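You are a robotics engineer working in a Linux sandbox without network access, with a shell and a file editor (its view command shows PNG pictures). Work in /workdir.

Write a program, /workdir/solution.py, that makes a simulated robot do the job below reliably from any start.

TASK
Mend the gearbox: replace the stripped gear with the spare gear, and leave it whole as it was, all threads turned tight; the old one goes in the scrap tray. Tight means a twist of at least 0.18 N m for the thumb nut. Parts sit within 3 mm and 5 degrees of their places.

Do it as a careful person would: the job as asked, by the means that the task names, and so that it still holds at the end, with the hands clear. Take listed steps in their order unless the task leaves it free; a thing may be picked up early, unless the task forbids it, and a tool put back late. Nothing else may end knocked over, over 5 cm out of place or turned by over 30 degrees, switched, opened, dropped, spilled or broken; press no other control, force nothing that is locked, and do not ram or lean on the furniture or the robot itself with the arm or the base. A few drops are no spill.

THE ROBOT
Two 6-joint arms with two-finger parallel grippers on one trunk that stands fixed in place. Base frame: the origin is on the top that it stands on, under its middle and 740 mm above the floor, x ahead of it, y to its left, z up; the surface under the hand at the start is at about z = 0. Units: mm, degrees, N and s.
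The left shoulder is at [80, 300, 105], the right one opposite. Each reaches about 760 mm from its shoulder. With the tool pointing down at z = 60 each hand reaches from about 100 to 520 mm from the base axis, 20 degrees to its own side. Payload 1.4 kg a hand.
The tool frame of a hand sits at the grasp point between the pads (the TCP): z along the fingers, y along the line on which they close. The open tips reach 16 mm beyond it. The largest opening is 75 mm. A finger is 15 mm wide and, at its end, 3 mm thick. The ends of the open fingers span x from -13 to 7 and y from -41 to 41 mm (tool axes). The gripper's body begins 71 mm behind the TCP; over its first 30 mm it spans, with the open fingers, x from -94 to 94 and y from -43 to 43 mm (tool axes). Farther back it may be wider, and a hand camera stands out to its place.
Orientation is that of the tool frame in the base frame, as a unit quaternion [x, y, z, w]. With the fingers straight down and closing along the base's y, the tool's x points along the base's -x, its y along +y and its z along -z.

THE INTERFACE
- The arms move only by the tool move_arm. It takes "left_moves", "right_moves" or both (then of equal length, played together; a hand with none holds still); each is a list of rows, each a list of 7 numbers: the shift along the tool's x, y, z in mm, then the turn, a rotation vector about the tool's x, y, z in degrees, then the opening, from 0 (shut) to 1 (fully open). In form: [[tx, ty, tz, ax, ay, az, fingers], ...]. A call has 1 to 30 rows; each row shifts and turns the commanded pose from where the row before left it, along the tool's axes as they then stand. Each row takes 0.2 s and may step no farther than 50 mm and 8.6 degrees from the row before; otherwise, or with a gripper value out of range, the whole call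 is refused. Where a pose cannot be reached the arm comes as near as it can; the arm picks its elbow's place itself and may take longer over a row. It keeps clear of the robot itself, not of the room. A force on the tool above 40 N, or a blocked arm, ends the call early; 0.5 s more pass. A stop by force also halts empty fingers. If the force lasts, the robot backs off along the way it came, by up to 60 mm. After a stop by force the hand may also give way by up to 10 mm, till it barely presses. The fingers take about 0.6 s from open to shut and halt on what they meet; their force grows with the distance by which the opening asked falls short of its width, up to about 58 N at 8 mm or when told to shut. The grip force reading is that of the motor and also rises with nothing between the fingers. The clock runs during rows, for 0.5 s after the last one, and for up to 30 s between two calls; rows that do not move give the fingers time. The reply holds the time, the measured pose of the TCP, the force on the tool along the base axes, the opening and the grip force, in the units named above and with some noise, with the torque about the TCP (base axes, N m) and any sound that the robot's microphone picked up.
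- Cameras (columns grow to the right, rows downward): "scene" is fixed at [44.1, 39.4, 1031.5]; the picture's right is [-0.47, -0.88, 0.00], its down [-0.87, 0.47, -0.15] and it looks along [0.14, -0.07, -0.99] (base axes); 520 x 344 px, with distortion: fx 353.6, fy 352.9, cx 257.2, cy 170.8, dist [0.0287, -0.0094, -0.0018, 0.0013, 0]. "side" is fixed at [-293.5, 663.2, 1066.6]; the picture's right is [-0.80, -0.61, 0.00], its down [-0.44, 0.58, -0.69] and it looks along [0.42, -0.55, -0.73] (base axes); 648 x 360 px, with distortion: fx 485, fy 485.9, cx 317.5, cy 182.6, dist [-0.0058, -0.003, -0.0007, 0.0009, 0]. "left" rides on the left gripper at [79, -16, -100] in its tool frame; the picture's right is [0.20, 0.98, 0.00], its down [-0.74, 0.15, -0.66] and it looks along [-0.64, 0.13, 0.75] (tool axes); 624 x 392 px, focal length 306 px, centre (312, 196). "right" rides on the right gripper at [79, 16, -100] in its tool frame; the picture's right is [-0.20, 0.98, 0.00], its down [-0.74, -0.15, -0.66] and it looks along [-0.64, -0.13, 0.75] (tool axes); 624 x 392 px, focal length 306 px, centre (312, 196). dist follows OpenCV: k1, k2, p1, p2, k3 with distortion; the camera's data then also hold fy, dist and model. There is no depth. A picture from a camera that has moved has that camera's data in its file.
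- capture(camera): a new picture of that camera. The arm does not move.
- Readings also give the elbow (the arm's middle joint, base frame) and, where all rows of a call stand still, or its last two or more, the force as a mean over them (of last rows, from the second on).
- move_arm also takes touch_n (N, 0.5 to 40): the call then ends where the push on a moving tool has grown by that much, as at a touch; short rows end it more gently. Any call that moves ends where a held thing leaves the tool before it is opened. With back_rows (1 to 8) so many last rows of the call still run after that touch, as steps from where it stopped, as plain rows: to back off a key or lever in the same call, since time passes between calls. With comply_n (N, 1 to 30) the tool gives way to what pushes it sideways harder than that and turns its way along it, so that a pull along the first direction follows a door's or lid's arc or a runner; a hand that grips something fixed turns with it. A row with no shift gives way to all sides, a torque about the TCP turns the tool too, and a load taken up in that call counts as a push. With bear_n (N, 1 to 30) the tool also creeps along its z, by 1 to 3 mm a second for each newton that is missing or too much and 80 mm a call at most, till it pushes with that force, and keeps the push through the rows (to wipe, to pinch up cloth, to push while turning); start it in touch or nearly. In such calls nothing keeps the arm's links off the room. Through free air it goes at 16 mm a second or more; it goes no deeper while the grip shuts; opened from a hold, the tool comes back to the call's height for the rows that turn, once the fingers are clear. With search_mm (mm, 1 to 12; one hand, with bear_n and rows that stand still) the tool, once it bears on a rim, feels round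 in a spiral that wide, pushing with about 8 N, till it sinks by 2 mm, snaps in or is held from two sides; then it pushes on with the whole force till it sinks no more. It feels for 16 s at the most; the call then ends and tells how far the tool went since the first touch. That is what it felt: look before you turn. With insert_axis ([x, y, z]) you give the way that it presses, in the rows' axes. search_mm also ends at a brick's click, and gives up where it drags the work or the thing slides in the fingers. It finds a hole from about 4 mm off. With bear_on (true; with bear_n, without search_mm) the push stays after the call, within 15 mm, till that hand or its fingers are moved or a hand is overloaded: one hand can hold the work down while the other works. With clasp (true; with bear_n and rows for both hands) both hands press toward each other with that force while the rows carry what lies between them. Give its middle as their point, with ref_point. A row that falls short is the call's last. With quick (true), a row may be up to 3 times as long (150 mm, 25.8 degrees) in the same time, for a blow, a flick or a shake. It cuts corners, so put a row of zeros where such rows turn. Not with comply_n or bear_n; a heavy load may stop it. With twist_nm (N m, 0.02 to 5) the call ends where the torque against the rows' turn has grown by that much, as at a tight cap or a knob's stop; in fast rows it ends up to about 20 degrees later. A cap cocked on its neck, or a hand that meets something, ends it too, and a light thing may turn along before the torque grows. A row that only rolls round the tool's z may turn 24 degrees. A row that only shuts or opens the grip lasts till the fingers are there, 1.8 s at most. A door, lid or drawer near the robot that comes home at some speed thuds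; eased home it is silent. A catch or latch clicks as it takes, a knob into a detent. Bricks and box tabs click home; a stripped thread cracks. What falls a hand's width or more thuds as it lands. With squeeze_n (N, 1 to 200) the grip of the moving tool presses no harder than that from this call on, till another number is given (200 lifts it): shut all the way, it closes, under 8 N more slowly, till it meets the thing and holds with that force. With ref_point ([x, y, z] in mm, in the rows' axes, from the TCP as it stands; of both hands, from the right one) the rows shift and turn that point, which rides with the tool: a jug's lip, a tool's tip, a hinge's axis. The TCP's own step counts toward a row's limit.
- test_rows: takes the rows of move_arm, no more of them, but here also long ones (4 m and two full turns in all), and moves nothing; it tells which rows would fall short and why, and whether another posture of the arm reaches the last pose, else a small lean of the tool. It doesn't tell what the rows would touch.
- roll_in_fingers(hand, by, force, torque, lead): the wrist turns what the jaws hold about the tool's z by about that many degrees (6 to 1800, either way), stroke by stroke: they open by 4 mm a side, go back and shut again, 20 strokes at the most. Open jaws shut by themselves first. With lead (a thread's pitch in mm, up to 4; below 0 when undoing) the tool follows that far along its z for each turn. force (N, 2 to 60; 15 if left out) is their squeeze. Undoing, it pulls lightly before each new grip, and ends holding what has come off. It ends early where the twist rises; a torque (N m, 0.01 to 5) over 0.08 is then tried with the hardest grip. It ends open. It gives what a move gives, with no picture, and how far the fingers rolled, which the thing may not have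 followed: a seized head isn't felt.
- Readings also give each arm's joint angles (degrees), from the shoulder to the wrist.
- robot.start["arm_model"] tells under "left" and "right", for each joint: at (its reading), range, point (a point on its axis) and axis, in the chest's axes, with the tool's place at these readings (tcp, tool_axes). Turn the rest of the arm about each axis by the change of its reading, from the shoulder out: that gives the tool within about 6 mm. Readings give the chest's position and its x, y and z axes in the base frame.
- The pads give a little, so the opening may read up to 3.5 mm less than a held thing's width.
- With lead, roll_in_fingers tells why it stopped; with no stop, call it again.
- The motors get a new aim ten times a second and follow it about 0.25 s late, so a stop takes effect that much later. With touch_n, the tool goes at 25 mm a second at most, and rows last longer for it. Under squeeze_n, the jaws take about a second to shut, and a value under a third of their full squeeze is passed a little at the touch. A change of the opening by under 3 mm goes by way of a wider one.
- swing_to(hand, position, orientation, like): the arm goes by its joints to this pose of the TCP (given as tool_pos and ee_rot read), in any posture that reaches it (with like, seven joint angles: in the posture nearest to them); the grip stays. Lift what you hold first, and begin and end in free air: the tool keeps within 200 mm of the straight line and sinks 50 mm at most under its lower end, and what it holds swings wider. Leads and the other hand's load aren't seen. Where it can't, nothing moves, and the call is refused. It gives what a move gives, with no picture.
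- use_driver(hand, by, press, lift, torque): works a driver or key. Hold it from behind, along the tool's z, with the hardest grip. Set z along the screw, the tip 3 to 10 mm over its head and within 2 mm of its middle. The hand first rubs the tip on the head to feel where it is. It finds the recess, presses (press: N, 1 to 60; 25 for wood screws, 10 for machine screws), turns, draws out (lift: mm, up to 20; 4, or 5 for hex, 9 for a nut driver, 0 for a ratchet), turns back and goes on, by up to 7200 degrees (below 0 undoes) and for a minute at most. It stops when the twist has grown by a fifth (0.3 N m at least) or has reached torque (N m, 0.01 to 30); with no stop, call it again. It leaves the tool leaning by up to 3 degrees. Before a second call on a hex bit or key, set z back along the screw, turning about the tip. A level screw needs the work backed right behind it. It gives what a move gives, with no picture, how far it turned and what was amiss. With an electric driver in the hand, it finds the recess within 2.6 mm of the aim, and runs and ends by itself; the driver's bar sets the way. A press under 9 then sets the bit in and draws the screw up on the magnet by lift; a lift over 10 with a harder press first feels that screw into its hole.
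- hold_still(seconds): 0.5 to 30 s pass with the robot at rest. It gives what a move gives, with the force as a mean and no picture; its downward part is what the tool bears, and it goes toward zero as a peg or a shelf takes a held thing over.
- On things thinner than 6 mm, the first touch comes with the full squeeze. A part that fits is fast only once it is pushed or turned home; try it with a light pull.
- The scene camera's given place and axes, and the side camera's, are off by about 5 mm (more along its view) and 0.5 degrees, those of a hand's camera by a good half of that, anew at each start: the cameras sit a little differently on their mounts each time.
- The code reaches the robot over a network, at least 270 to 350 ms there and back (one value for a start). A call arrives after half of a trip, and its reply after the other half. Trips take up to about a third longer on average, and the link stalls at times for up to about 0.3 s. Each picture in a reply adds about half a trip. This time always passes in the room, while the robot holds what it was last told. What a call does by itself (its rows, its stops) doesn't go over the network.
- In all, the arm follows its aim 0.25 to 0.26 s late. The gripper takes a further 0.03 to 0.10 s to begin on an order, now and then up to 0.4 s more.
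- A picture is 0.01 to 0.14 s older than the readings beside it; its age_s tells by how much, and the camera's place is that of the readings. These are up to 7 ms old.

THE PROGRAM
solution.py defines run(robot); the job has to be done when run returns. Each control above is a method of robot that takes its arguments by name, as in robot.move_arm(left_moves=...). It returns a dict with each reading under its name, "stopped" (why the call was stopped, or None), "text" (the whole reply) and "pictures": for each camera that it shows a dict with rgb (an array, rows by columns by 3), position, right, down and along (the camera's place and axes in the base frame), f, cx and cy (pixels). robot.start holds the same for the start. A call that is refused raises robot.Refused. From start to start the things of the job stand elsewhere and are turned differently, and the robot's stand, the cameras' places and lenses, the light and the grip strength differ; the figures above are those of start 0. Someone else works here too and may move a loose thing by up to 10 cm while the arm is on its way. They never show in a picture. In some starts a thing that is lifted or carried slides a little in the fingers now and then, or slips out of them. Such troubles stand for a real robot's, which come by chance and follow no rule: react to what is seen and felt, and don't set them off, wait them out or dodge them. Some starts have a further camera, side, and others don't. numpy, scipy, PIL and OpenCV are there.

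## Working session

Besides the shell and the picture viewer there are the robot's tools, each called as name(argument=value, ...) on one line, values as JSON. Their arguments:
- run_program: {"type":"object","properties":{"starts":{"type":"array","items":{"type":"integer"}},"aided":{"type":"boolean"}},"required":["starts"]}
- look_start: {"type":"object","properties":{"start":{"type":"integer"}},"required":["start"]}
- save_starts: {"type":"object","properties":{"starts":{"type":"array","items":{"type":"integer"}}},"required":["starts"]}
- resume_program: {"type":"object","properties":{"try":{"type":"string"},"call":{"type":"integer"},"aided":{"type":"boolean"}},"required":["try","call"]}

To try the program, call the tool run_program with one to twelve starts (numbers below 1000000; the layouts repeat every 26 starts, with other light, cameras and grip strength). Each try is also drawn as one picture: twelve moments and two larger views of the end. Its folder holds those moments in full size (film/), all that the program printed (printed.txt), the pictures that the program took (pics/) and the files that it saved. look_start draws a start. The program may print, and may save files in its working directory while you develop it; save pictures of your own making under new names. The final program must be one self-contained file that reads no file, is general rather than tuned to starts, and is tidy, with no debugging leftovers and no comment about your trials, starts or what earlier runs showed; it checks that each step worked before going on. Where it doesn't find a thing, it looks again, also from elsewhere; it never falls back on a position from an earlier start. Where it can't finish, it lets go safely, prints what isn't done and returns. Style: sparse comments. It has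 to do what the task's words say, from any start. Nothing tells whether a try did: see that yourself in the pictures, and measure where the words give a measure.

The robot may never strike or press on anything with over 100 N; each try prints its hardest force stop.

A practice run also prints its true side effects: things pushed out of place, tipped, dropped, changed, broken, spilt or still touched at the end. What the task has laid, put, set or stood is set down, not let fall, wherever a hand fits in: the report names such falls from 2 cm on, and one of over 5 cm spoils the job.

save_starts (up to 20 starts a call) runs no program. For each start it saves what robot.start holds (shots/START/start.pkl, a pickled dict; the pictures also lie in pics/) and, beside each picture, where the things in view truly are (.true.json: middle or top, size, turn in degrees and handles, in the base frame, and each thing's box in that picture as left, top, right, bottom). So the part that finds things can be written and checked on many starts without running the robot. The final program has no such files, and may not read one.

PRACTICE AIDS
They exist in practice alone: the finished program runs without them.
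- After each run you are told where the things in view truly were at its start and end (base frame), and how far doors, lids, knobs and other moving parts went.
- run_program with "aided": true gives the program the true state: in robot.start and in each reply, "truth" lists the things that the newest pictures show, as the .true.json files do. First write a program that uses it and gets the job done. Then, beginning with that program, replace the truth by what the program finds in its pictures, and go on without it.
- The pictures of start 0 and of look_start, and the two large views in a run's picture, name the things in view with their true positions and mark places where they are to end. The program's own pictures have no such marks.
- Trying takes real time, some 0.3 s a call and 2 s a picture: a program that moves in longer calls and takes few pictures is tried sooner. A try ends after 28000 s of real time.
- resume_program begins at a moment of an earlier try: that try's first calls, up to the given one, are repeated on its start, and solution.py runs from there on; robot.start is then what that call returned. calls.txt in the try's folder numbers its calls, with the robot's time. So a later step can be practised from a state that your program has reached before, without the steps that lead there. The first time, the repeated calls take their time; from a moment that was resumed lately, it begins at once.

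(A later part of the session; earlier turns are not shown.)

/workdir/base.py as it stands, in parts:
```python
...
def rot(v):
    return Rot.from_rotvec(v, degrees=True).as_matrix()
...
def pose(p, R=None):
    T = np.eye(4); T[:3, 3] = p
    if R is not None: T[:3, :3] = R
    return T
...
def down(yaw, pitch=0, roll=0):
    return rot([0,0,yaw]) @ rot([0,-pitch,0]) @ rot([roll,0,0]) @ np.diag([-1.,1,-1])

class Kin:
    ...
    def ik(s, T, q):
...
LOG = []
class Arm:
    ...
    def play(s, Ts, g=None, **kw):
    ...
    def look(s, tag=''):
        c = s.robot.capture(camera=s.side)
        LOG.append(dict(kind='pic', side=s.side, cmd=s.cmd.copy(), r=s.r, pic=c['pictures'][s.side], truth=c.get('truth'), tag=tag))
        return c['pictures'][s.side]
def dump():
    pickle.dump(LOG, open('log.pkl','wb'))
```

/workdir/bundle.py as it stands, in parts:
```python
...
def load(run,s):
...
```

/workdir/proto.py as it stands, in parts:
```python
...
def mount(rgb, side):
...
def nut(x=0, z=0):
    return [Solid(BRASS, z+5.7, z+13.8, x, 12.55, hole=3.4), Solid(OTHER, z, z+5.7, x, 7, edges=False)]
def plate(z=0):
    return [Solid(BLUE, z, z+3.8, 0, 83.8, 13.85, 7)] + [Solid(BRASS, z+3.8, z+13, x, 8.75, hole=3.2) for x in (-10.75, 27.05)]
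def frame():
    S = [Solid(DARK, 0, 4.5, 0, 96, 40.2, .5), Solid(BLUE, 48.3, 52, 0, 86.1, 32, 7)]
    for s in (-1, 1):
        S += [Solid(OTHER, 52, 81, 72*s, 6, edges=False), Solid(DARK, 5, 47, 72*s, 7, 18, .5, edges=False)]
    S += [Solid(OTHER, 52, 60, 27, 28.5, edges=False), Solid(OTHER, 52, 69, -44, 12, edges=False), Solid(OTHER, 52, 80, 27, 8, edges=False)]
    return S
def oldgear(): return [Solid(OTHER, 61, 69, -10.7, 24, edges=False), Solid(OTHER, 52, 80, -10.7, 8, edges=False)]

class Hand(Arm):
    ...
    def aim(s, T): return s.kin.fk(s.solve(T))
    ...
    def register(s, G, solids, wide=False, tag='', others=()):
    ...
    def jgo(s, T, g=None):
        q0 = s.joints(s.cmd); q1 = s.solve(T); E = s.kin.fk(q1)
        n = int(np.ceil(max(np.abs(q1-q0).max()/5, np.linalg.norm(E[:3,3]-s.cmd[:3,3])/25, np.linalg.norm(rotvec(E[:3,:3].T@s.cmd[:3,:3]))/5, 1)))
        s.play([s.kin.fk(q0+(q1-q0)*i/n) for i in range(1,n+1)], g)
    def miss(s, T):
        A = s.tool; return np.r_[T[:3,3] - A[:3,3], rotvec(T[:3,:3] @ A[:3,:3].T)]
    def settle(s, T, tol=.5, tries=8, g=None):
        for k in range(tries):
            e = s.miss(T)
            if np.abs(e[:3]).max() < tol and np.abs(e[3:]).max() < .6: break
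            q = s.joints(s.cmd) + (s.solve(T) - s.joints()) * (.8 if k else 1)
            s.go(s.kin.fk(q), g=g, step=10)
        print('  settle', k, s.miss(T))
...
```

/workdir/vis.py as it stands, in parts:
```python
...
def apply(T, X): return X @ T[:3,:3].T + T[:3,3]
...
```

```bash
cd /workdir; ls; wc -l *.py; cat base.py
```

```text
base.py
bundle.pkl
bundle.py
bundle2.pkl
errm.py
errm2.py
errm3.py
exp1.py
exp2.py
exp3.py
fing.pkl
fing3.pkl
fing4.pkl
fing_fit.py
fing_fit2.py
fing_fit3.py
fing_fit4.py
kin_probe.py
mk.sh
pics
proto.py
rough.py
runs
shots
solution.py
start0
v
vis.py
   88 base.py
   64 bundle.py
    9 errm.py
   11 errm2.py
   25 errm3.py
   22 exp1.py
   34 exp2.py
   28 exp3.py
   26 fing_fit.py
   81 fing_fit2.py
   58 fing_fit3.py
   58 fing_fit4.py
   19 kin_probe.py
   95 proto.py
   24 rough.py
  387 solution.py
  177 vis.py
 1206 total
import numpy as np, pickle, cv2
from scipy.spatial.transform import Rotation as Rot
np.set_printoptions(precision=2, suppress=True, linewidth=170)

def rot(v):
    return Rot.from_rotvec(v, degrees=True).as_matrix()
def rotvec(R):
    return Rot.from_matrix(R).as_rotvec(degrees=True)
def pose(p, R=None):
    T = np.eye(4); T[:3, 3] = p
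    if R is not None: T[:3, :3] = R
    return T
inv = np.linalg.inv
def down(yaw, pitch=0, roll=0):
    return rot([0,0,yaw]) @ rot([0,-pitch,0]) @ rot([roll,0,0]) @ np.diag([-1.,1,-1])

class Kin:
    def __init__(s, start, side):
        m = start['arm_model'][side]; k = [0,1,3,4,5,6]
        s.at = np.array(m['at'])[k]; s.lim = np.array(m['range'])[k]
        c = np.array(start['chest position'])
        s.P = np.array(m['point'])[k] + c
        s.A = np.array(m['axis'])[k]; s.A /= np.linalg.norm(s.A, axis=1)[:, None]
        s.T0 = pose(np.array(m['tcp']) + c, Rot.from_matrix(np.array(m['tool_axes']).T).as_matrix())
    def fk(s, q, jac=False):
        T = np.eye(4); Rs = Rot.from_rotvec(s.A * (q - s.at)[:, None], degrees=True).as_matrix()
        ax = np.zeros((6,3)); pt = np.zeros((6,3))
        for i in range(6):
            ax[i] = T[:3,:3] @ s.A[i]; pt[i] = T[:3,:3] @ s.P[i] + T[:3,3]
            T = T @ pose(s.P[i] - Rs[i] @ s.P[i], Rs[i])
        T = T @ s.T0
        if jac:
            return T, np.vstack([np.cross(ax, T[:3,3] - pt).T * np.pi / 180, ax.T])
        return T
    def ik(s, T, q):
        q = np.array(q, float)
        for _ in range(40):
            F, J = s.fk(q, True)
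            e = np.r_[T[:3,3] - F[:3,3], rotvec(T[:3,:3] @ F[:3,:3].T)]
            if np.abs(e).max() < 1e-3: break
            d = np.linalg.solve(J.T @ J + 1e-4*np.eye(6), J.T @ e)
            q += d * min(1, 15 / np.abs(d).max())
        return q, (np.abs(e).max() < .01) * np.minimum(q - s.lim[:,0], s.lim[:,1] - q).min() - (np.abs(e).max() >= .01) * 99

LOG = []
class Arm:
    def __init__(s, robot, side):
        s.robot, s.side, s.r = robot, side, robot.start
        s.kin = Kin(robot.start, side); s.cmd = s.T.copy(); s.g = s.width / 75 if s.width < 74 else 1.0
    @property
    def T(s): return pose(s.r[s.side+'_tool_pos'], Rot.from_quat(s.r[s.side+'_ee_rot']).as_matrix())
    @property
    def q(s): return np.array(s.r[s.side+'_joint angles'])[[0,1,3,4,5,6]]
    @property
    def width(s): return s.r[s.side+'_width']
    def note(s, r, what, **kw):
        s.r = r
        LOG.append(dict(kind=what, side=s.side, cmd=s.cmd.copy(), r={k:v for k,v in r.items()}, **kw))
        extra = [l for l in r['text'].split('\n') if not l.startswith(('left_','right_','chest','clock','stops so','right joints','left joints'))]
        if extra: print('   !!', extra)
        if 'now the measured' in r['text'] or 'out of reach' in r['text']: s.cmd = s.T.copy()
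    def play(s, Ts, g=None, **kw):
        if g is not None: s.g = g
        for k in range(0, len(Ts), 30):
            rows = []
            for T in Ts[k:k+30]:
                D = inv(s.cmd) @ T; s.cmd = T.copy()
                rows.append([*map(float, D[:3,3]), *map(float, rotvec(D[:3,:3])), float(s.g)])
            s.note(s.robot.move_arm(**{s.side+'_moves': rows}, **kw), 'move')
            if s.r['stopped']: break
    def line(s, A, B, step=30, turn=7):
        d = B[:3,3] - A[:3,3]; rv = rotvec(A[:3,:3].T @ B[:3,:3])
        n = int(max(1, np.ceil(np.linalg.norm(d)/step), np.ceil(np.linalg.norm(rv)/turn)))
        return [pose(A[:3,3] + d*i/n, A[:3,:3] @ rot(rv*i/n)) for i in range(1, n+1)]
    def go(s, *Ts, g=None, step=30, turn=7, **kw):
        path = []; A = s.cmd
        for B in Ts:
            path += s.line(A, B, step, turn); A = B
        s.play(path, g, **kw)
    def err(s, T=None):
        T = s.cmd if T is None else T
        return np.r_[s.T[:3,3] - T[:3,3], rotvec(s.T[:3,:3] @ T[:3,:3].T)]
    def look(s, tag=''):
        c = s.robot.capture(camera=s.side)
        LOG.append(dict(kind='pic', side=s.side, cmd=s.cmd.copy(), r=s.r, pic=c['pictures'][s.side], truth=c.get('truth'), tag=tag))
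        return c['pictures'][s.side]
def dump():
    pickle.dump(LOG, open('log.pkl','wb'))
```

```bash
cd /workdir; cat vis.py
```

```text
from base import *
from scipy.ndimage import map_coordinates
F, CX, CY = 305.7, 311.5, 195.5
def nominal(side):
    s = 1 if side=='right' else -1
    R = np.array([[-.2030*s,.9792,0],[-.7386,-.1531*s,-.6565],[-.6428,-.1333*s,.7543]]).T
    return pose([79,16*s,-100], Rot.from_matrix(R).as_matrix())
def apply(T, X): return X @ T[:3,:3].T + T[:3,3]
def pix(Y): return Y[...,:2] / np.maximum(Y[...,2:], 1) * F + [CX, CY]
def delta(x): return pose(x[:3], rot(x[3:]))
def sample(im, p):
    sh = p.shape[:-1]; p = p.reshape(-1, 1, 2).astype(np.float32); out = []
    for k in range(0, len(p), 30000):
        out.append(cv2.remap(im, p[k:k+30000], None, cv2.INTER_LINEAR, borderMode=cv2.BORDER_REPLICATE))
    return np.concatenate(out).reshape(sh + im.shape[2:])

TABLE, BLUE, DARK, BRASS, STEEL, WHITE, BROWN, HOLE, HAND, OTHER = range(10)
HUE = np.array([-.15, 1, .25, -1, .15, 0, -.9, np.nan, 0, np.nan])

class Solid:
    def __init__(s, stuff, z0, z1, x, a, b=None, corner=None, hole=0, y=0, edges=True, n=None):
        b = a if b is None else b; c = a if corner is None else corner
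        s.stuff, s.z0, s.z1, s.at, s.r, s.hole, s.edges = stuff, z0, z1, np.array([x, y]), c, hole, edges
        s.round = corner is None
        t = np.radians(np.arange(0, 360, 15)); N = np.c_[np.cos(t), np.sin(t)]
        s.N = np.vstack([np.c_[N, 0*t], [[0,0,1],[0,0,-1]]])
        s.h = np.r_[N @ s.at + np.abs(N) @ [a-c, b-c] + c, z1, -z0]
        m = n or (max(4, int(c)), int((a-c)/1.5), int((b-c)/1.5)); s.n = m
        t = (np.arange(4*m[0]) + .5) * np.pi / 2 / m[0]; N = np.c_[np.cos(t), np.sin(t)]
        P = [np.sign(N) * [a-c, b-c] + c*N]; Ns = [N]
        if c < 1: P, Ns = [], []
        for sg in (1, -1):
            u = ((np.arange(m[1]) + .5) / max(m[1],1) * 2 - 1) * (a-c); P.append(np.c_[u, 0*u + sg*b]); Ns.append(np.tile([0, sg], (m[1], 1)))
            u = ((np.arange(m[2]) + .5) / max(m[2],1) * 2 - 1) * (b-c); P.append(np.c_[0*u + sg*a, u]); Ns.append(np.tile([sg, 0], (m[2], 1)))
        s.P = np.vstack(P) + s.at; s.out = np.vstack(Ns)
    def lines(s, eye):
        T = np.c_[-s.out[:,1], s.out[:,0], np.zeros(len(s.P))]
        X = [np.c_[s.P, np.full(len(T), z)] for z in (s.z1, s.z0)]; D = [T, T]
        if s.round:
            v = eye[:2] - s.at; d = np.linalg.norm(v)
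            k = np.arccos(min(1, s.r / d)); z = s.z0 + (s.z1 - s.z0) * (np.arange(6) + .5) / 6
            for a in np.arctan2(v[1], v[0]) + np.array([k, -k]):
                X.append(np.c_[np.tile(s.at + s.r*np.array([np.cos(a), np.sin(a)]), (6,1)), z]); D.append(np.tile([0,0,1.], (6,1)))
        if s.hole:
            t = np.arange(12) * np.pi / 6
            X.append(np.c_[s.at + s.hole*np.c_[np.cos(t), np.sin(t)], 0*t + s.z1]); D.append(np.c_[-np.sin(t), np.cos(t), 0*t])
        return np.vstack(X), np.vstack(D)
    def hit(s, o, d):
        nd = d @ s.N.T; t = (s.h - s.N @ o) / np.where(np.abs(nd) < 1e-9, 1e-9, nd)
        t0 = np.where(nd < 0, t, -np.inf).max(1); t1 = np.where(nd >= 0, t, np.inf).min(1)
        t0 = np.where((t0 < t1) & (t0 > 0), t0, np.inf)
        stuff = np.full(len(d), s.stuff)
        if s.hole:
            P = o + d * np.minimum(t0, 1e4)[:, None]
            stuff[(np.linalg.norm(P[:,:2] - s.at, axis=1) < s.hole) & (P[:,2] > s.z1 - .01)] = HOLE
        return t0, stuff

def cast(scene, p):
    d = np.c_[(p - [CX, CY]) / F, np.ones(len(p))]
    depth = np.full(len(p), np.inf); stuff = np.full(len(p), TABLE)
    for solids, T in scene:
        Ti = inv(T); dd = d @ Ti[:3,:3].T
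        for s in solids:
            t, m = s.hit(Ti[:3,3], dd); near = t < depth
            depth[near] = t[near]; stuff[near] = m[near]
    return depth, stuff

FINGER = [np.array([[8,0,13.5],[8,2.3,13.5],[3,-1.2,14.5],[-6,-1.5,11],[-6,2,11],[8,6.8,-13],[8,0,-13],[-25,0,-13],[-25,7,-13]]),
          np.array([[8,6.8,-13],[8,0,-13],[-25,0,-13],[-25,7,-13],[8,23.5,-52],[8,25,-60],[8,3,-60],[-70,1,-62],[-70,20,-62]])]
def hand_mask(cam, width, side):
    m = np.zeros((392, 624), np.uint8); Ci = inv(cam)
    sg = 1 if side == 'right' else -1
    hulls = [(h + [0, width/2, 0]) * [1, k, 1] for h in FINGER for k in (1, -1)]
    hulls.append(np.array([[x, y*sg, z] for x in (7, -60) for y in (-width/2-25, -width/2+38) for z in (-59, -80)]))
    hulls.append(np.array([[x, y*sg, z] for x in (7, -60) for y in (-45, width/2+22) for z in (-67, -85)]))
    for h in hulls:
        cv2.fillConvexPoly(m, cv2.convexHull(np.round(pix(apply(Ci, h))).astype(np.int32)), 1)
    m[365:] = 1
    m[:2] = m[:, :2] = m[:, -2:] = 1
    return cv2.dilate(m, np.ones((3,3), np.uint8))

class View:
    def __init__(s, rgb, mask):
        s.rgb = rgb.astype(np.float32); s.mask = mask
        r, g, b = cv2.split(cv2.GaussianBlur(s.rgb, (0,0), .7))
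        s.feat = np.dstack([np.clip((b - r) / (r + g + b + 20) / .3, -1, 1), np.log(r + g + b + 30)])
    def hidden(s, p):
        q = np.round(p).astype(int)
        return s.mask[np.clip(q[...,1], 0, 391), np.clip(q[...,0], 0, 623)] > 0

def normals(T, X, D):
    p = pix(apply(T, X)); t = pix(apply(T, X + .1*D)) - p
    t /= np.linalg.norm(t, axis=1)[:, None] + 1e-12
    return p, np.c_[t[:,1], -t[:,0]]

def all_lines(solids, T):
    L = [s.lines(inv(T)[:3,3]) for s in solids if s.edges]
    return np.vstack([l[0] for l in L]), np.vstack([l[1] for l in L])

def outline(view, solids, T, others=()):
    X, D = all_lines(solids, T); idx = np.arange(len(X))
    p, n = normals(T, X, D); z = apply(T, X)[:,2]
    k = (z > 20) & ~(view.hidden(p) | view.hidden(p + 2*n) | view.hidden(p - 2*n))
    X, D, p, n, z, idx = X[k], D[k], p[k], n[k], z[k], idx[k]
    depth, stuff = cast([(solids, T), *others], np.vstack([p + o*n for o in (0, -.6, .6, -2.5, 2.5)]))
    _, a, b, a2, b2 = stuff.reshape(5, -1)
    k = (depth[:len(p)] > z - 1.5) & (a != b) & (a == a2) & (b == b2)
    dh = np.nan_to_num(HUE[b] - HUE[a]); W = np.zeros((len(p), 2))
    W[:,0] = np.where(np.abs(dh) >= .7, np.sign(dh), 0)
    for dark, light in ((DARK, TABLE), (HOLE, BRASS), (HOLE, WHITE), (DARK, WHITE)):
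        W[:,1] += 1.*((a == dark) & (b == light)) - ((b == dark) & (a == light))
    k &= W.any(1)
    return X[k], D[k], W[k], idx[k]

def measure(view, p, n, W, reach):
    t = np.arange(-reach, reach + .01, .5); P = p[:,None] + t[None,:,None] * n[:,None]
    g = ((sample(view.feat, P + 1.25*n[:,None]) - sample(view.feat, P - 1.25*n[:,None])) * W[:,None]).sum(2)
    g[view.hidden(P)] = 0
    k = (g * (1 - .35*(t/reach)**2)).argmax(1); strength = g[np.arange(len(p)), k]
    p = p + t[k][:,None] * n
    t = np.arange(-3, 3.01, .25); c = sample(view.rgb, p[:,None] + t[None,:,None] * n[:,None])
    u = c[:,-7:].mean(1) - c[:,:7].mean(1); u /= np.linalg.norm(u, axis=1)[:,None] + 1e-6
    c = (c * u[:,None]).sum(2); g = (c[:,4:] - c[:,:-4])[:,3:-3]; t = t[5:-5]
    w = np.clip(g - .5*g.max(1)[:,None], 0, None)
    return p + ((w @ t) / (w.sum(1) + 1e-6))[:,None] * n, np.clip((strength - .08) / .2, 0, 1)

def solve(resid, x, sigma, weight, scale):
    for _ in range(4):
        r = resid(x); J = np.stack([(resid(x + .01*e) - r) / .01 for e in np.eye(len(x))], 1)
        w = weight / (1 + (r/scale)**2)**2 / (4 * scale**2)
        H = J.T @ (J * w[:,None]) + np.diag(1 / sigma**2)
        x = x - np.linalg.solve(H, J.T @ (w*r) + x / sigma**2)
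    return x, H

def sweep(view, solids, place, tries, reach, others=()):
    X, D, W, _ = outline(view, solids, place(tries[0]), others)
    if len(X) < 10: return None
    k = slice(None, None, max(1, len(X)//200)); X, D, W = X[k], D[k], W[k]
    feat = cv2.GaussianBlur(view.feat, (0,0), 1.5)
    g = np.arange(-(reach//2)*2, reach + 1, 2); S = np.stack(np.meshgrid(g, g), -1).reshape(-1, 1, 2)
    best = (-1e9,)
    for x in tries:
        p, n = normals(place(x), X, D)
        sc = np.clip(((sample(feat, p + S + 2.5*n) - sample(feat, p + S - 2.5*n)) * W).sum(2), -.3, .6)
        sc = (sc * ~view.hidden(p + S)).mean(1)
        if sc.max() > best[0]: best = (sc.max(), x, p + S[sc.argmax()])
    return best[1], X, best[2]

def fit(view, solids, place, sigma, reach=0, tries=None, others=(), x=None):
    sigma = np.array(sigma, float); x = np.zeros(len(sigma)) if x is None else x
    if reach:
        found = sweep(view, solids, place, tries or [x], reach, others)
        if found is None: return x, 0, 0, None
        x, X, q = found
        x, _ = solve(lambda y: (pix(apply(place(y), X)) - q).ravel(), np.array(x, float), sigma, 1, 10*reach**.5)
        x, _ = solve(lambda y: (pix(apply(place(y), X)) - q).ravel(), x, sigma, 1, 10)
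    for reach, scale in ((7, 4), (5, 2.5), (3, 1.5), (2, .8), (2, .7)):
        X, D, W, idx = outline(view, solids, place(x), others)
        if len(X) < 10: return x, 0, 0, None
        p, n = normals(place(x), X, D); q, w = measure(view, p, n, W, reach)
        resid = lambda y: ((pix(apply(place(y), X)) - q) * n).sum(1)
        x, H = solve(resid, x, sigma, w, scale)
    good = (np.abs(resid(x)) < 1) & (w > .3)
    return x, good.mean(), good.sum(), dict(X=X, q=q, n=n, w=w, idx=idx, r=resid(x), H=H)

def draw(view, T, info, s=3, solids=None, crop=True):
    im = cv2.resize(view.rgb.astype(np.uint8)[:,:,::-1], None, fx=s, fy=s, interpolation=cv2.INTER_CUBIC)
    cs, _ = cv2.findContours(cv2.resize(view.mask, None, fx=s, fy=s, interpolation=0), cv2.RETR_LIST, cv2.CHAIN_APPROX_NONE)
    cv2.drawContours(im, cs, -1, (255,0,255), 1)
    if solids:
        for so in solids:
            X = so.lines(inv(T)[:3,3])[0]; Y = apply(T, X); P = pix(Y)
            for p in P[cast([(solids, T)], P)[0] > Y[:,2] - 1.5]: cv2.circle(im, tuple(int(v) for v in (p+.5)*s), 1, (255,255,0), -1)
    if info:
        for p, r, w in zip(pix(apply(T, info['X'])), info['r'], info['w']):
            cv2.circle(im, tuple(int(v) for v in (p+.5)*s), 1, (0,255,0) if abs(r) < 1 and w > .3 else (0,0,255), -1)
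    return im
```

```bash
cd /workdir; cat proto.py; cat exp3.py; cat mk.sh; ls runs; cat runs/006_start0/calls.txt | tail -30
```

```text
OUTLINE = np.array([[-40.1, 0.72, -28.93], [-8.81, -1.06, 7.97], [3.35, -0.92, 13.78], [7.67, 0.09, 13.02], [7.79, 1.74, 12.76], [7.65, 6.52, -13.54], [7.86, 18.37, -42.18], [-40.1, 0.83, -28.92], [-4.46, -1.14, 10.92], [3.39, -0.42, 13.61], [7.47, 0.11, 12.86], [7.94, 1.86, 12.83], [7.83, 6.6, -13.41], [7.98, 18.47, -42.15]]).reshape(2,7,3)
def mount(rgb, side):
    sg = 1 if side == 'right' else -1
    X, D = [], []
    for V, k in zip(OUTLINE, (sg, -sg)):
        V = (V + [0, 37.4, 0]) * [1, k, 1]
        for a, b, n in zip(V[:-1], V[1:], (24, 3, 0, 2, 12, 14)):
            X += [a + (b-a) * (.08 + .84*(i+.5)/n) for i in range(n)]; D += [k*(b-a)/np.linalg.norm(b-a)] * n
    X, D = np.array(X), np.array(D); C = nominal(side)
    view = View(rgb, np.zeros((392,624), np.uint8)); lum = cv2.GaussianBlur(view.feat[...,1], (0,0), 1.5)
    p, n = normals(inv(C), X, D); Y = apply(inv(C), X)
    grid = np.mgrid[-6:6.1:.75, -6:6.1:.75, -14:14.1:1.5].reshape(3,-1).T
    P = pix(Y[None] - grid[:,None])
    x = np.r_[grid[np.clip(sample(lum, P + 2*n) - sample(lum, P - 2*n), -.2, .4).mean(1).argmax()], 0, 0, 0]
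    for reach, scale in ((5, 2), (3, 1), (2, .5)):
        p, n = normals(inv(C @ delta(x)), X, D); q, w = measure(view, p, n, np.tile([0, 1.], (len(p), 1)), reach)
        resid = lambda y: ((pix(apply(inv(C @ delta(y)), X)) - q) * n).sum(1)
        x, _ = solve(resid, x, np.array([3, 3, 6, .15, .15, .15]), w, scale)
    return C @ delta(x), ((np.abs(resid(x)) < .8) & (w > .3)).mean(), x

def nut(x=0, z=0):
    return [Solid(BRASS, z+5.7, z+13.8, x, 12.55, hole=3.4), Solid(OTHER, z, z+5.7, x, 7, edges=False)]
def plate(z=0):
    return [Solid(BLUE, z, z+3.8, 0, 83.8, 13.85, 7)] + [Solid(BRASS, z+3.8, z+13, x, 8.75, hole=3.2) for x in (-10.75, 27.05)]
def frame():
    S = [Solid(DARK, 0, 4.5, 0, 96, 40.2, .5), Solid(BLUE, 48.3, 52, 0, 86.1, 32, 7)]
    for s in (-1, 1):
        S += [Solid(OTHER, 52, 81, 72*s, 6, edges=False), Solid(DARK, 5, 47, 72*s, 7, 18, .5, edges=False)]
    S += [Solid(OTHER, 52, 60, 27, 28.5, edges=False), Solid(OTHER, 52, 69, -44, 12, edges=False), Solid(OTHER, 52, 80, 27, 8, edges=False)]
    return S
def oldgear(): return [Solid(OTHER, 61, 69, -10.7, 24, edges=False), Solid(OTHER, 52, 80, -10.7, 8, edges=False)]

class Hand(Arm):
    def __init__(s, robot, side):
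        super().__init__(robot, side)
        s.cam = nominal(side); s.obs = []; s.cal = np.zeros(15); s.local = np.zeros(6); s.seen_at = None
    def joints(s, T=None): return s.kin.ik(s.T if T is None else T, s.q)[0]
    def model(s, q, c=None):
        c = s.cal if c is None else c
        return pose(c[6:9]) @ s.kin.fk(q + c[:6]) @ delta(c[9:])
    def fix(s, T):
        if s.seen_at is None: return np.zeros(6)
        return s.local * np.exp(-(np.linalg.norm(T[:3,3] - s.seen_at[:3,3])/80)**2)
    @property
    def tool(s):
        T = s.model(s.joints()); d = s.fix(T)
        return pose(T[:3,3] + d[:3], rot(d[3:]) @ T[:3,:3])
    def solve(s, T, q=None):
        d = s.fix(T); T = pose(T[:3,3] - d[:3], rot(-d[3:]) @ T[:3,:3])
        q = s.kin.ik(pose(-s.cal[6:9]) @ T @ inv(delta(s.cal[9:])), (s.q if q is None else q) + s.cal[:6])[0] - s.cal[:6]
        return q
    def aim(s, T): return s.kin.fk(s.solve(T))
    def learn(s, T, H):
        q = s.joints(); L = np.linalg.cholesky(inv(inv(H) + np.diag([.5,.5,.5,.15,.15,.15])**2)).T
        s.obs.append((q, T, L))
        sig = np.array([3]*6 + [8]*3 + [1, 1, 2, .3, .3, .3])
        def res(c):
            r = []
            for q, T, L in s.obs[-25:]:
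                D = inv(s.model(q, c)) @ T; r.append(L @ np.r_[D[:3,3], rotvec(D[:3,:3])])
            return np.concatenate(r)
        for _ in range(2):
            r = res(s.cal); J = np.stack([(res(s.cal + .01*e) - r)/.01 for e in np.eye(15)], 1)
            s.cal = s.cal - np.linalg.solve(J.T @ J + np.diag(1/sig**2), J.T @ r + s.cal/sig**2)
        M = s.model(q); s.local = np.r_[T[:3,3] - M[:3,3], rotvec(T[:3,:3] @ M[:3,:3].T)]; s.seen_at = T
    def view(s, tag=''):
        return View(s.look(tag)['rgb'], hand_mask(s.cam, s.width, s.side))
    def register(s, G, solids, wide=False, tag='', others=()):
        v = s.view(tag); T = s.tool
        place = lambda x: inv(T @ delta(x) @ s.cam) @ G
        others = [(so, inv(s.cam) @ H) for so, H in others]
        if wide:
            x, f, n, i = fit(v, solids, place, [10,10,10,4,4,4], 44, [np.array([0,0,z,0,0,a]) for z in (0,-8,8) for a in (0,-4,4)], others)
        else:
            x, f, n, i = fit(v, solids, place, [3,3,3,.6,.6,.6], 10, None, others)
        print(f'reg {tag} f={f:.2f} n={n}', x)
        if f > .55: s.learn(T @ delta(x), i['H'])
        LOG[-1].update(tool=s.tool, cam=s.cam, G=G)
        return v
    def jgo(s, T, g=None):
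        q0 = s.joints(s.cmd); q1 = s.solve(T); E = s.kin.fk(q1)
        n = int(np.ceil(max(np.abs(q1-q0).max()/5, np.linalg.norm(E[:3,3]-s.cmd[:3,3])/25, np.linalg.norm(rotvec(E[:3,:3].T@s.cmd[:3,:3]))/5, 1)))
        s.play([s.kin.fk(q0+(q1-q0)*i/n) for i in range(1,n+1)], g)
    def miss(s, T):
        A = s.tool; return np.r_[T[:3,3] - A[:3,3], rotvec(T[:3,:3] @ A[:3,:3].T)]
    def settle(s, T, tol=.5, tries=8, g=None):
        for k in range(tries):
            e = s.miss(T)
            if np.abs(e[:3]).max() < tol and np.abs(e[3:]).max() < .6: break
            q = s.joints(s.cmd) + (s.solve(T) - s.joints()) * (.8 if k else 1)
            s.go(s.kin.fk(q), g=g, step=10)
        print('  settle', k, s.miss(T))
    def tool_call(s, name, **kw):
        r = getattr(s.robot, name)(**kw); s.note(r, name); s.cmd = s.T.copy()
        return r
def run(robot):
    tr = {t['name']: t for t in robot.start['truth']}
    g = tr['bearing plate']; G = pose([*g['centre'][:2], 0], rot([0,0,g['yaw']]))
    side = 'left' if G[1,3] > 0 else 'right'
    a = Hand(robot, side); base = a.kin.P[0]
    try:
        a.cam, f, x = mount(robot.start['pictures'][side]['rgb'], side); print('mount', f, x)
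        p = a.T[:3,3].copy(); p[:2] = base[:2] + (p[:2]-base[:2])*0.8; p[2] = 150
        a.jgo(pose(p, down(0)))
        az = lambda p: np.degrees(np.arctan2(p[1]-base[1], p[0]-base[0]))
        S = frame() + oldgear() + plate(81.7) + nut(-72, 85.3) + nut(72, 85.3)
        for k, (u, dy) in enumerate(((0,0), (40,-50), (-30,50))):
            p = apply(G, np.array([u,0,140.])); yaw = az(p) + dy
            a.jgo(pose(p - rot([0,0,yaw])[:,0]*15, down(yaw))); a.register(G, S, k == 0)
        N = apply(G, np.array([72,0,0.])); R = down(az(N)); 
        at = lambda z: pose(N + [0,0,z] - R @ [1.5,0,0], R)
        a.jgo(at(125), g=.55); a.settle(at(125), 1); a.register(G, S)
        a.settle(at(104)); a.register(G, S); a.settle(at(104)); a.register(G, S)
        a.play([a.cmd]*2, g=0, squeeze_n=20); a.register(G, S, tag='gripped'); print(a.width, a.r[side+'_grasp_force'], a.miss(at(104)))
        for k in range(8):
            r = a.tool_call('roll_in_fingers', hand=side, by=-360, lead=-1, force=30)
            print(a.width, a.r['clock'], a.miss(at(104)))
            a.register(G, S[:-2], tag='rolled')
            print([(t['centre'], t['yaw']) for t in LOG[-1]['truth'] if t['name']=='thumb nut'])
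            if a.width < 26: break
        print(r['text'])
    finally:
        dump()
#!/bin/bash
cat "$@" | grep -v -E "^from (base|vis|proto) import" > solution.py
003_start0
004_start0
005_start0
005_start1
005_start9
006_start0
1 1.6 s move_arm
2 4.0 s move_arm
3 4.2 s capture
4 8.3 s move_arm
5 8.6 s capture
6 14.4 s move_arm
7 14.7 s capture
8 18.6 s move_arm
9 18.8 s capture
10 20.6 s move_arm
11 21.6 s move_arm
12 22.6 s move_arm
13 22.9 s capture
14 23.5 s capture
15 26.3 s move_arm
16 26.6 s capture
17 104.6 s roll_in_fingers
18 104.9 s capture
19 170.9 s roll_in_fingers
20 171.2 s capture
21 243.9 s roll_in_fingers
22 244.2 s capture
23 293.9 s roll_in_fingers
24 294.1 s capture
```

View /workdir/runs/006_start0/film.png

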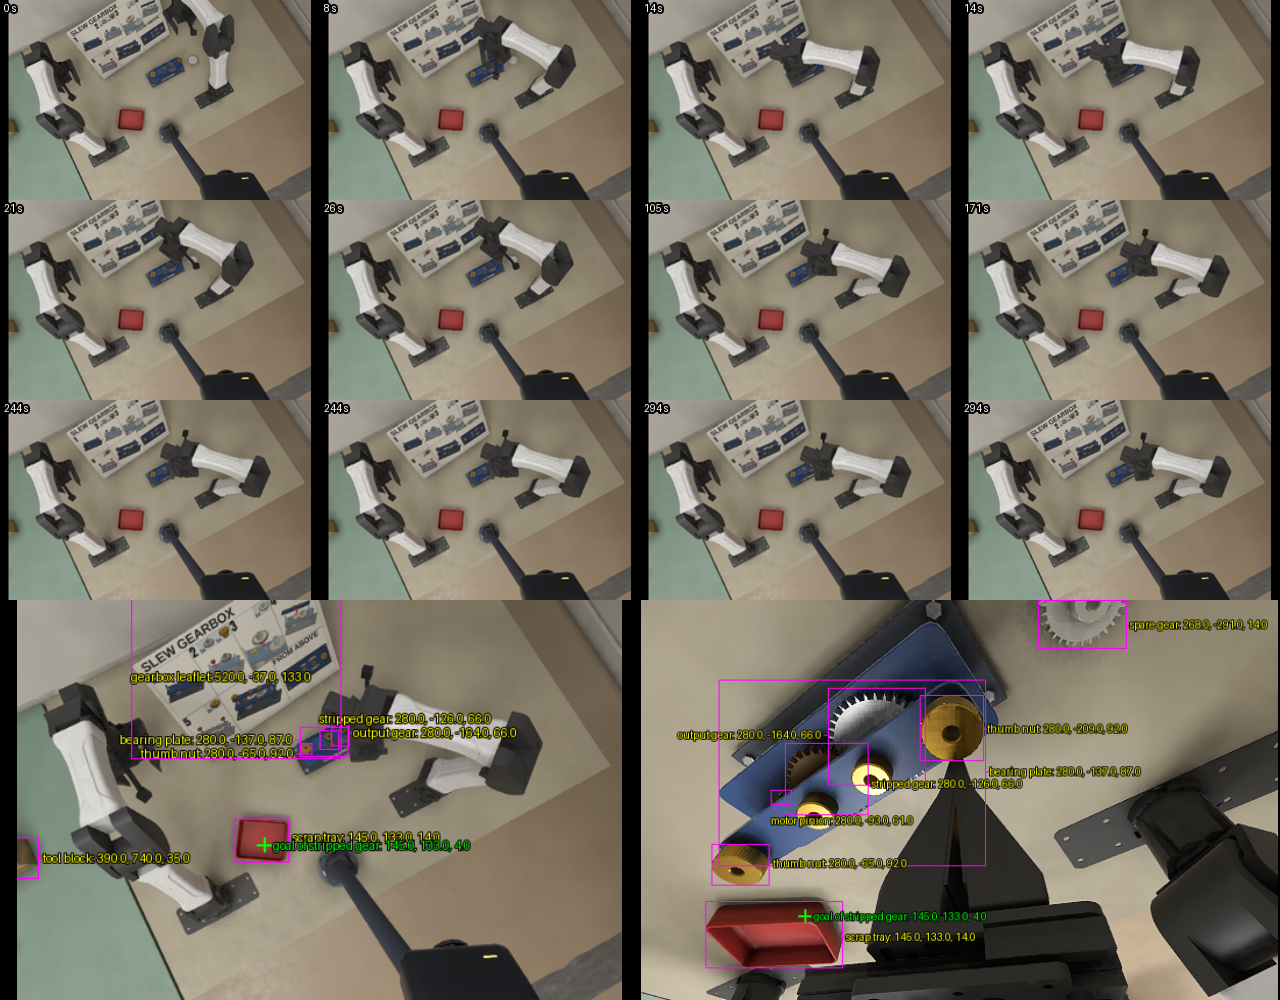

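```bash
cd /workdir; cat runs/006_start0/printed.txt | cut -c1-400; ls runs/006_start0/pics runs/006_start0/film; cat shots/0/pics/000_scene.true.json | head -c 3000
```

```text
mount 0.9545454545454546 [-0.1   2.37 -3.84  0.01  0.03  0.1 ]
reg  f=0.94 n=339 [-0.28 -7.59 -1.    1.72  3.18 -2.62]
reg  f=0.94 n=366 [ 1.1   0.59  0.4  -0.22  0.11  0.04]
reg  f=0.93 n=302 [ 0.77  0.55  0.39  0.25  0.38 -0.06]
  settle 0 [-0.01 -0.81  0.22  0.13 -0.27 -0.34]
reg  f=0.91 n=436 [-0.34  1.21 -0.71 -0.16  0.04 -0.16]
  settle 3 [ 0.13  0.41 -0.09 -0.09  0.07  0.1 ]
reg  f=0.94 n=449 [-0.23  0.27 -0.33 -0.06 -0.05 -0.07]
  settle 0 [ 0.02  0.07 -0.42 -0.17  0.09  0.03]
reg  f=0.93 n=446 [-0.   -0.01  0.01 -0.01  0.   -0.  ]
reg gripped f=0.92 n=428 [ 0.21 -0.38  0.04 -0.    0.11  0.22]
24.3 17.0 [ 0.25 -0.47 -0.46 -0.22 -0.14  0.35]
   !! ['fingers rolled: -113.0', 'strokes: 5']
74.9 104.6 [   3.59    2.84   -2.31    2.82   -2.45 -130.8 ]
reg rolled f=0.89 n=276 [ 0.36  1.09  0.55 -0.05  0.42 -0.04]
[([280.0, -65.0, 92.0], -90.0), ([280.0, -209.0, 92.0], 19.0)]
   !! ['fingers rolled: -3.0', 'strokes: 3']
74.3 170.9 [   7.29    2.11   -6.95    3.25   -4.04 -132.26]
reg rolled f=0.89 n=328 [-0.19  0.37  0.24 -0.18  0.14  0.12]
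[([280.0, -65.0, 92.0], -90.0), ([280.0, -209.0, 92.0], 20.0)]
   !! ['fingers rolled: -3.0', 'strokes: 3']
74.9 243.9 [  13.17    3.12   -7.91    3.68   -5.42 -133.32]
reg rolled f=0.89 n=369 [-0.12  0.19 -0.18  0.02  0.03  0.13]
[([280.0, -65.0, 92.0], -90.0), ([280.0, -209.0, 92.0], 19.0)]
   !! ['fingers rolled: 0.0', 'strokes: 0', 'stopped: the grip shut on nothing']
0.0 293.9 [  19.59   -6.75   -2.22    2.76   -3.52 -135.07]
reg rolled f=0.92 n=462 [-0.43 -0.93  0.04  0.09 -0.14 -0.12]
[([280.0, -65.0, 92.0], -90.0), ([280.0, -209.0, 92.0], 2.0)]
clock: 293.9
left_tool_pos: [397.1, 296.8, 109.6]
left_ee_rot: [-0.001, 1.0, -0.001, -0.012]
left_wrist_force: [-0.2, -0.2, -0.4]
left_mean force: [-0.01, -0.16, -0.08]
left_wrist_torque: [0.0, -0.04, 0.01]
left_width: 74.8
left_grasp_force: 0.1
left_joint angles: [0.4, 25.8, 0.0, 76.6, 79.0, 89.8, 0.5]
left_elbow: [193.8, 301.3, 343.3]
right_tool_pos: [258.2, -196.3, 106.6]
right_ee_rot: [0.976, -0.215, 0.012, -0.005]
right_wrist_force: [0.2, 0.1, 0.4]
right_mean force: [-0.07, 0.05, 0.1]
right_wrist_torque: [0.02, 0.01, 0.01]
right_width: 0.0
right_grasp_force: 23.9
right_joint angles: [38.2, -17.1, 0.0, 123.4, 72.4, 90.7, -116.9]
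right_elbow: [16.1, -336.0, 357.5]
chest position: [0.2, 0.0, 104.8]
chest axes: [[1.0, 0.0, 0.0], [0.0, 1.0, 0.0], [0.0, 0.0, 1.0]]
fingers rolled: 0.0
strokes: 0
stopped: the grip shut on nothing
runs/006_start0/film:
00_0s.png
01_8s.png
02_14s.png
03_14s.png
04_21s.png
05_26s.png
06_105s.png
07_171s.png
08_244s.png
09_244s.png
10_294s.png
11_294s.png

runs/006_start0/pics:
000_left.json
000_left.png
000_right.json
000_right.png
000_scene.json
000_scene.png
000_side.json
000_side.png
003_right.json
003_right.png
006_right.json
006_right.png
009_right.json
009_right.png
011_right.json
011_right.png
016_right.json
016_right.png
017_right.json
017_right.png
020_right.json
020_right.png
023_right.json
023_right.png
026_right.json
026_right.png
029_right.json
029_right.png
032_right.json
032_right.png
{"time_s": 0.0, "things": [{"name": "output gear", "centre": [280.0, -164.0, 66.0], "size": [57.0, 57.0, 28.0], "yaw": -90.0, "tilt": 0, "foot_top_z": [52.0, 80.0], "box": [270, 105, 289, 125]}, {"name": "spare gear", "centre": [268.0, -291.0, 14.0], "size": [48.0, 48.0, 28.0], "yaw": 103.0, "tilt": 0, "foot_top_z": [0.0, 28.0], "box": [309, 95, 324, 111]}, {"name": "bearing plate", "centre": [280.0, -137.0, 87.0], "size": [168.0, 28.0, 13.0], "yaw": -90.0, "tilt": 0, "foot_top_z": [81.0, 94.0], "box": [243, 101, 299, 134]}, {"name": "thumb nut", "centre": [280.0, -65.0, 92.0], "size": [25.0, 25.0, 14.0], "yaw": -90.0, "tilt": 0, "foot_top_z": [85.0, 99.0], "box": [244, 123, 253, 132]}, {"name": "thumb nut", "centre": [280.0, -209.0, 92.0], "size": [25.0, 25.0, 14.0], "yaw": -90.0, "tilt": 0, "foot_top_z": [85.0, 99.0], "box": [289, 98, 299, 108]}, {"name": "stripped gear", "centre": [280.0, -126.0, 66.0], "size": [48.0, 48.0, 28.0], "yaw": -90.0, "tilt": 0, "foot_top_z": [52.0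, 80.0], "box": [260, 112, 276, 128]}, {"name": "scrap", "top": [145.0, 133.0, 4.0], "size": [114.0, 94.0], "yaw": -123.0}, {"name": "gearbox leaflet", "centre": [520.0, -37.0, 133.0], "size": [420.0, 193.0, 265.0], "yaw": -83.0, "tilt": 0, "foot_top_z": [0.0, 265.0], "box": [98, -5, 278, 136]}, {"name": "scrap tray", "centre": [145.0, 133.0, 14.0], "size": [120.0, 100.0, 28.0], "yaw": -123.0, "tilt": 0, "foot_top_z": [0.0, 28.0], "box": [187, 188, 233, 225]}, {"name": "box of circlips", "centre": [650.0, -488.0, 37.0], "size": [100.0, 70.0, 74.0], "yaw": -92.0, "tilt": 0, "foot_top_z": [0.0, 74.0]}, {"name": "cross screwdriver", "centre": [390.0, 699.0, 101.0], "size": [32.0, 28.0, 190.0], "yaw": -90.0, "tilt": 1, "foot_top_z": [6.0, 196.0]}, {"name": "box of motor brushes", "centre": [658.0, -623.0, 37.0], "size": [104.0, 70.0, 74.0], "yaw": -87.0, "tilt": 0, "foot_top_z": [0.0, 74.0]}]}
```

```bash
cd /workdir; cat > exp4.py <<'EOF'
def run(robot):
    tr = {t['name']: t for t in robot.start['truth']}
    g = tr['bearing plate']; G = pose([*g['centre'][:2], 0], rot([0,0,g['yaw']]))
    side = 'left' if G[1,3] > 0 else 'right'
    a = Hand(robot, side); base = a.kin.P[0]
    try:
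        a.cam, f, x = mount(robot.start['pictures'][side]['rgb'], side); print('mount', f, x)
        p = a.T[:3,3].copy(); p[:2] = base[:2] + (p[:2]-base[:2])*0.8; p[2] = 150
        a.jgo(pose(p, down(0)))
        az = lambda p: np.degrees(np.arctan2(p[1]-base[1], p[0]-base[0]))
        S = frame() + oldgear() + plate(81.7) + nut(-72, 85.3) + nut(72, 85.3)
        N = apply(G, np.array([72,0,0.])); y0 = az(N)
        at = lambda z, y: pose(N + [0,0,z] - down(y0+y) @ [1.5,0,0], down(y0+y))
        for k, y in enumerate((0, 90, -90)):
            a.jgo(at(135, y), g=.55); a.register(G, S, k == 0)
        z = 103
        for k in range(24):
            a.settle(at(z, -90), 1, g=.55)
            if k % 4 == 0: a.register(G, S[:-2])
            a.play([a.cmd], g=0, squeeze_n=30)
            m0 = a.miss(at(z, -90)); t0 = a.r['clock']
            a.play([a.aim(at(z + .5*i/24, -90 + 7.5*i)) for i in range(1, 25)])
            m1 = a.miss(at(z+.5, 90)); tq = a.r[side+'_wrist_torque']
            a.play([a.aim(at(z+7, 90))]*2)
            m2 = a.miss(at(z+.5, 90))
            a.look('pull')
            nt = [t for t in LOG[-1]['truth'] if t['name']=='thumb nut' and np.linalg.norm(t['centre'][:2]-N[:2]) < 30]
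            print(k, a.width, 't', round(a.r['clock']-t0,1), m0[:3], m1, tq, 'pull', m2[:3], a.r[side+'_wrist_force'], [(t['centre'], t['yaw']) for t in nt])
            if m1[2] - m2[2] > 3.5: break
            z = nt[0]['centre'][2] + 11
            a.play([a.aim(at(z, 90))])
            a.play([a.cmd], g=.55)
            a.play([a.aim(at(z, 90 - 22.5*i)) for i in range(1, 9)], quick=True)
        a.jgo(at(z+20, 90)); a.register(G, S[:-2], tag='up')
        a.jgo(pose([0,0,0]) @ at(z+20, 90) @ pose([20,0,0])); a.register(G, S[:-2], tag='up')
        pickle.dump((a.cam, a.obs, a.cal, a.local, a.seen_at, a.cmd), open('state.pkl', 'wb'))
    finally:
        dump()
EOF
./mk.sh base.py vis.py proto.py exp4.py
python3 - <<'EOF'
from base import *
L = pickle.load(open('runs/006_start0/log.pkl','rb'))
st = pickle.load(open('shots/0/start.pkl','rb'))
k = Kin(st,'right')
for e in L:
    if e['kind']=='move':
        q = np.array(e['r']['right_joint angles'])[[0,1,3,4,5,6]]
        T = pose(e['r']['right_tool_pos'], Rot.from_quat(e['r']['right_ee_rot']).as_matrix())
        print(k.ik(e['cmd'], q)[0] - k.ik(T,q)[0], q, e['r']['right_wrist_force'], e['r']['right_wrist_torque'])
EOF
```

```text
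[ 0.21  0.21 -0.23  0.01  0.23  0.1 ] [ 0.3  9.3 88.8 81.9 89.8  0.4] [4.4, -0.3, 3.2] [0.04, 0.04, 0.0]
[ 0.04 -0.5   0.31 -0.21  0.25 -0.15] [36.5  7.2 93.8 79.4 89.7  0.1] [-3.9, -4.0, -3.5] [-0.01, -0.02, 0.04]
[-0.36 -0.62  0.37 -0.17 -0.16  0.23] [ 24.8  -2.5 103.8  76.   88.5  47.6] [1.1, 0.3, 0.0] [0.0, 0.06, -0.02]
[ 0.17  0.29 -0.42  0.02  0.11 -0.23] [ 45.5   5.7  94.9  76.5  88.2 -42.8] [-1.2, -1.2, -1.7] [-0.01, -0.09, -0.07]
[-0.22 -0.34  0.25 -0.2  -0.01  0.12] [ 22.4   0.  104.3  72.8  88.2   2.1] [-1.9, -1.3, -2.3] [0.0, -0.02, 0.08]
[-0.07 -0.12  0.09 -0.07  0.03  0.17] [ 21.8  -0.4 109.4  67.5  88.3   2.2] [1.7, 0.5, 1.2] [-0.03, 0.03, 0.02]
[ 0.07 -0.03  0.05 -0.06  0.08  0.24] [ 21.8  -0.4 109.4  67.5  88.3   2.2] [1.3, -0.1, -0.4] [0.0, 0.03, 0.02]
[ 0.16  0.1  -0.05 -0.    0.13  0.25] [ 21.9  -0.4 109.4  67.5  88.2   2.2] [-0.2, -0.1, 0.5] [-0.02, -0.02, 0.0]
[ 0.05 -0.02  0.07 -0.09  0.26  0.02] [ 22.   -0.2 109.3  67.7  88.2   2.5] [1.5, -0.1, 0.3] [0.02, 0.09, 0.02]
```

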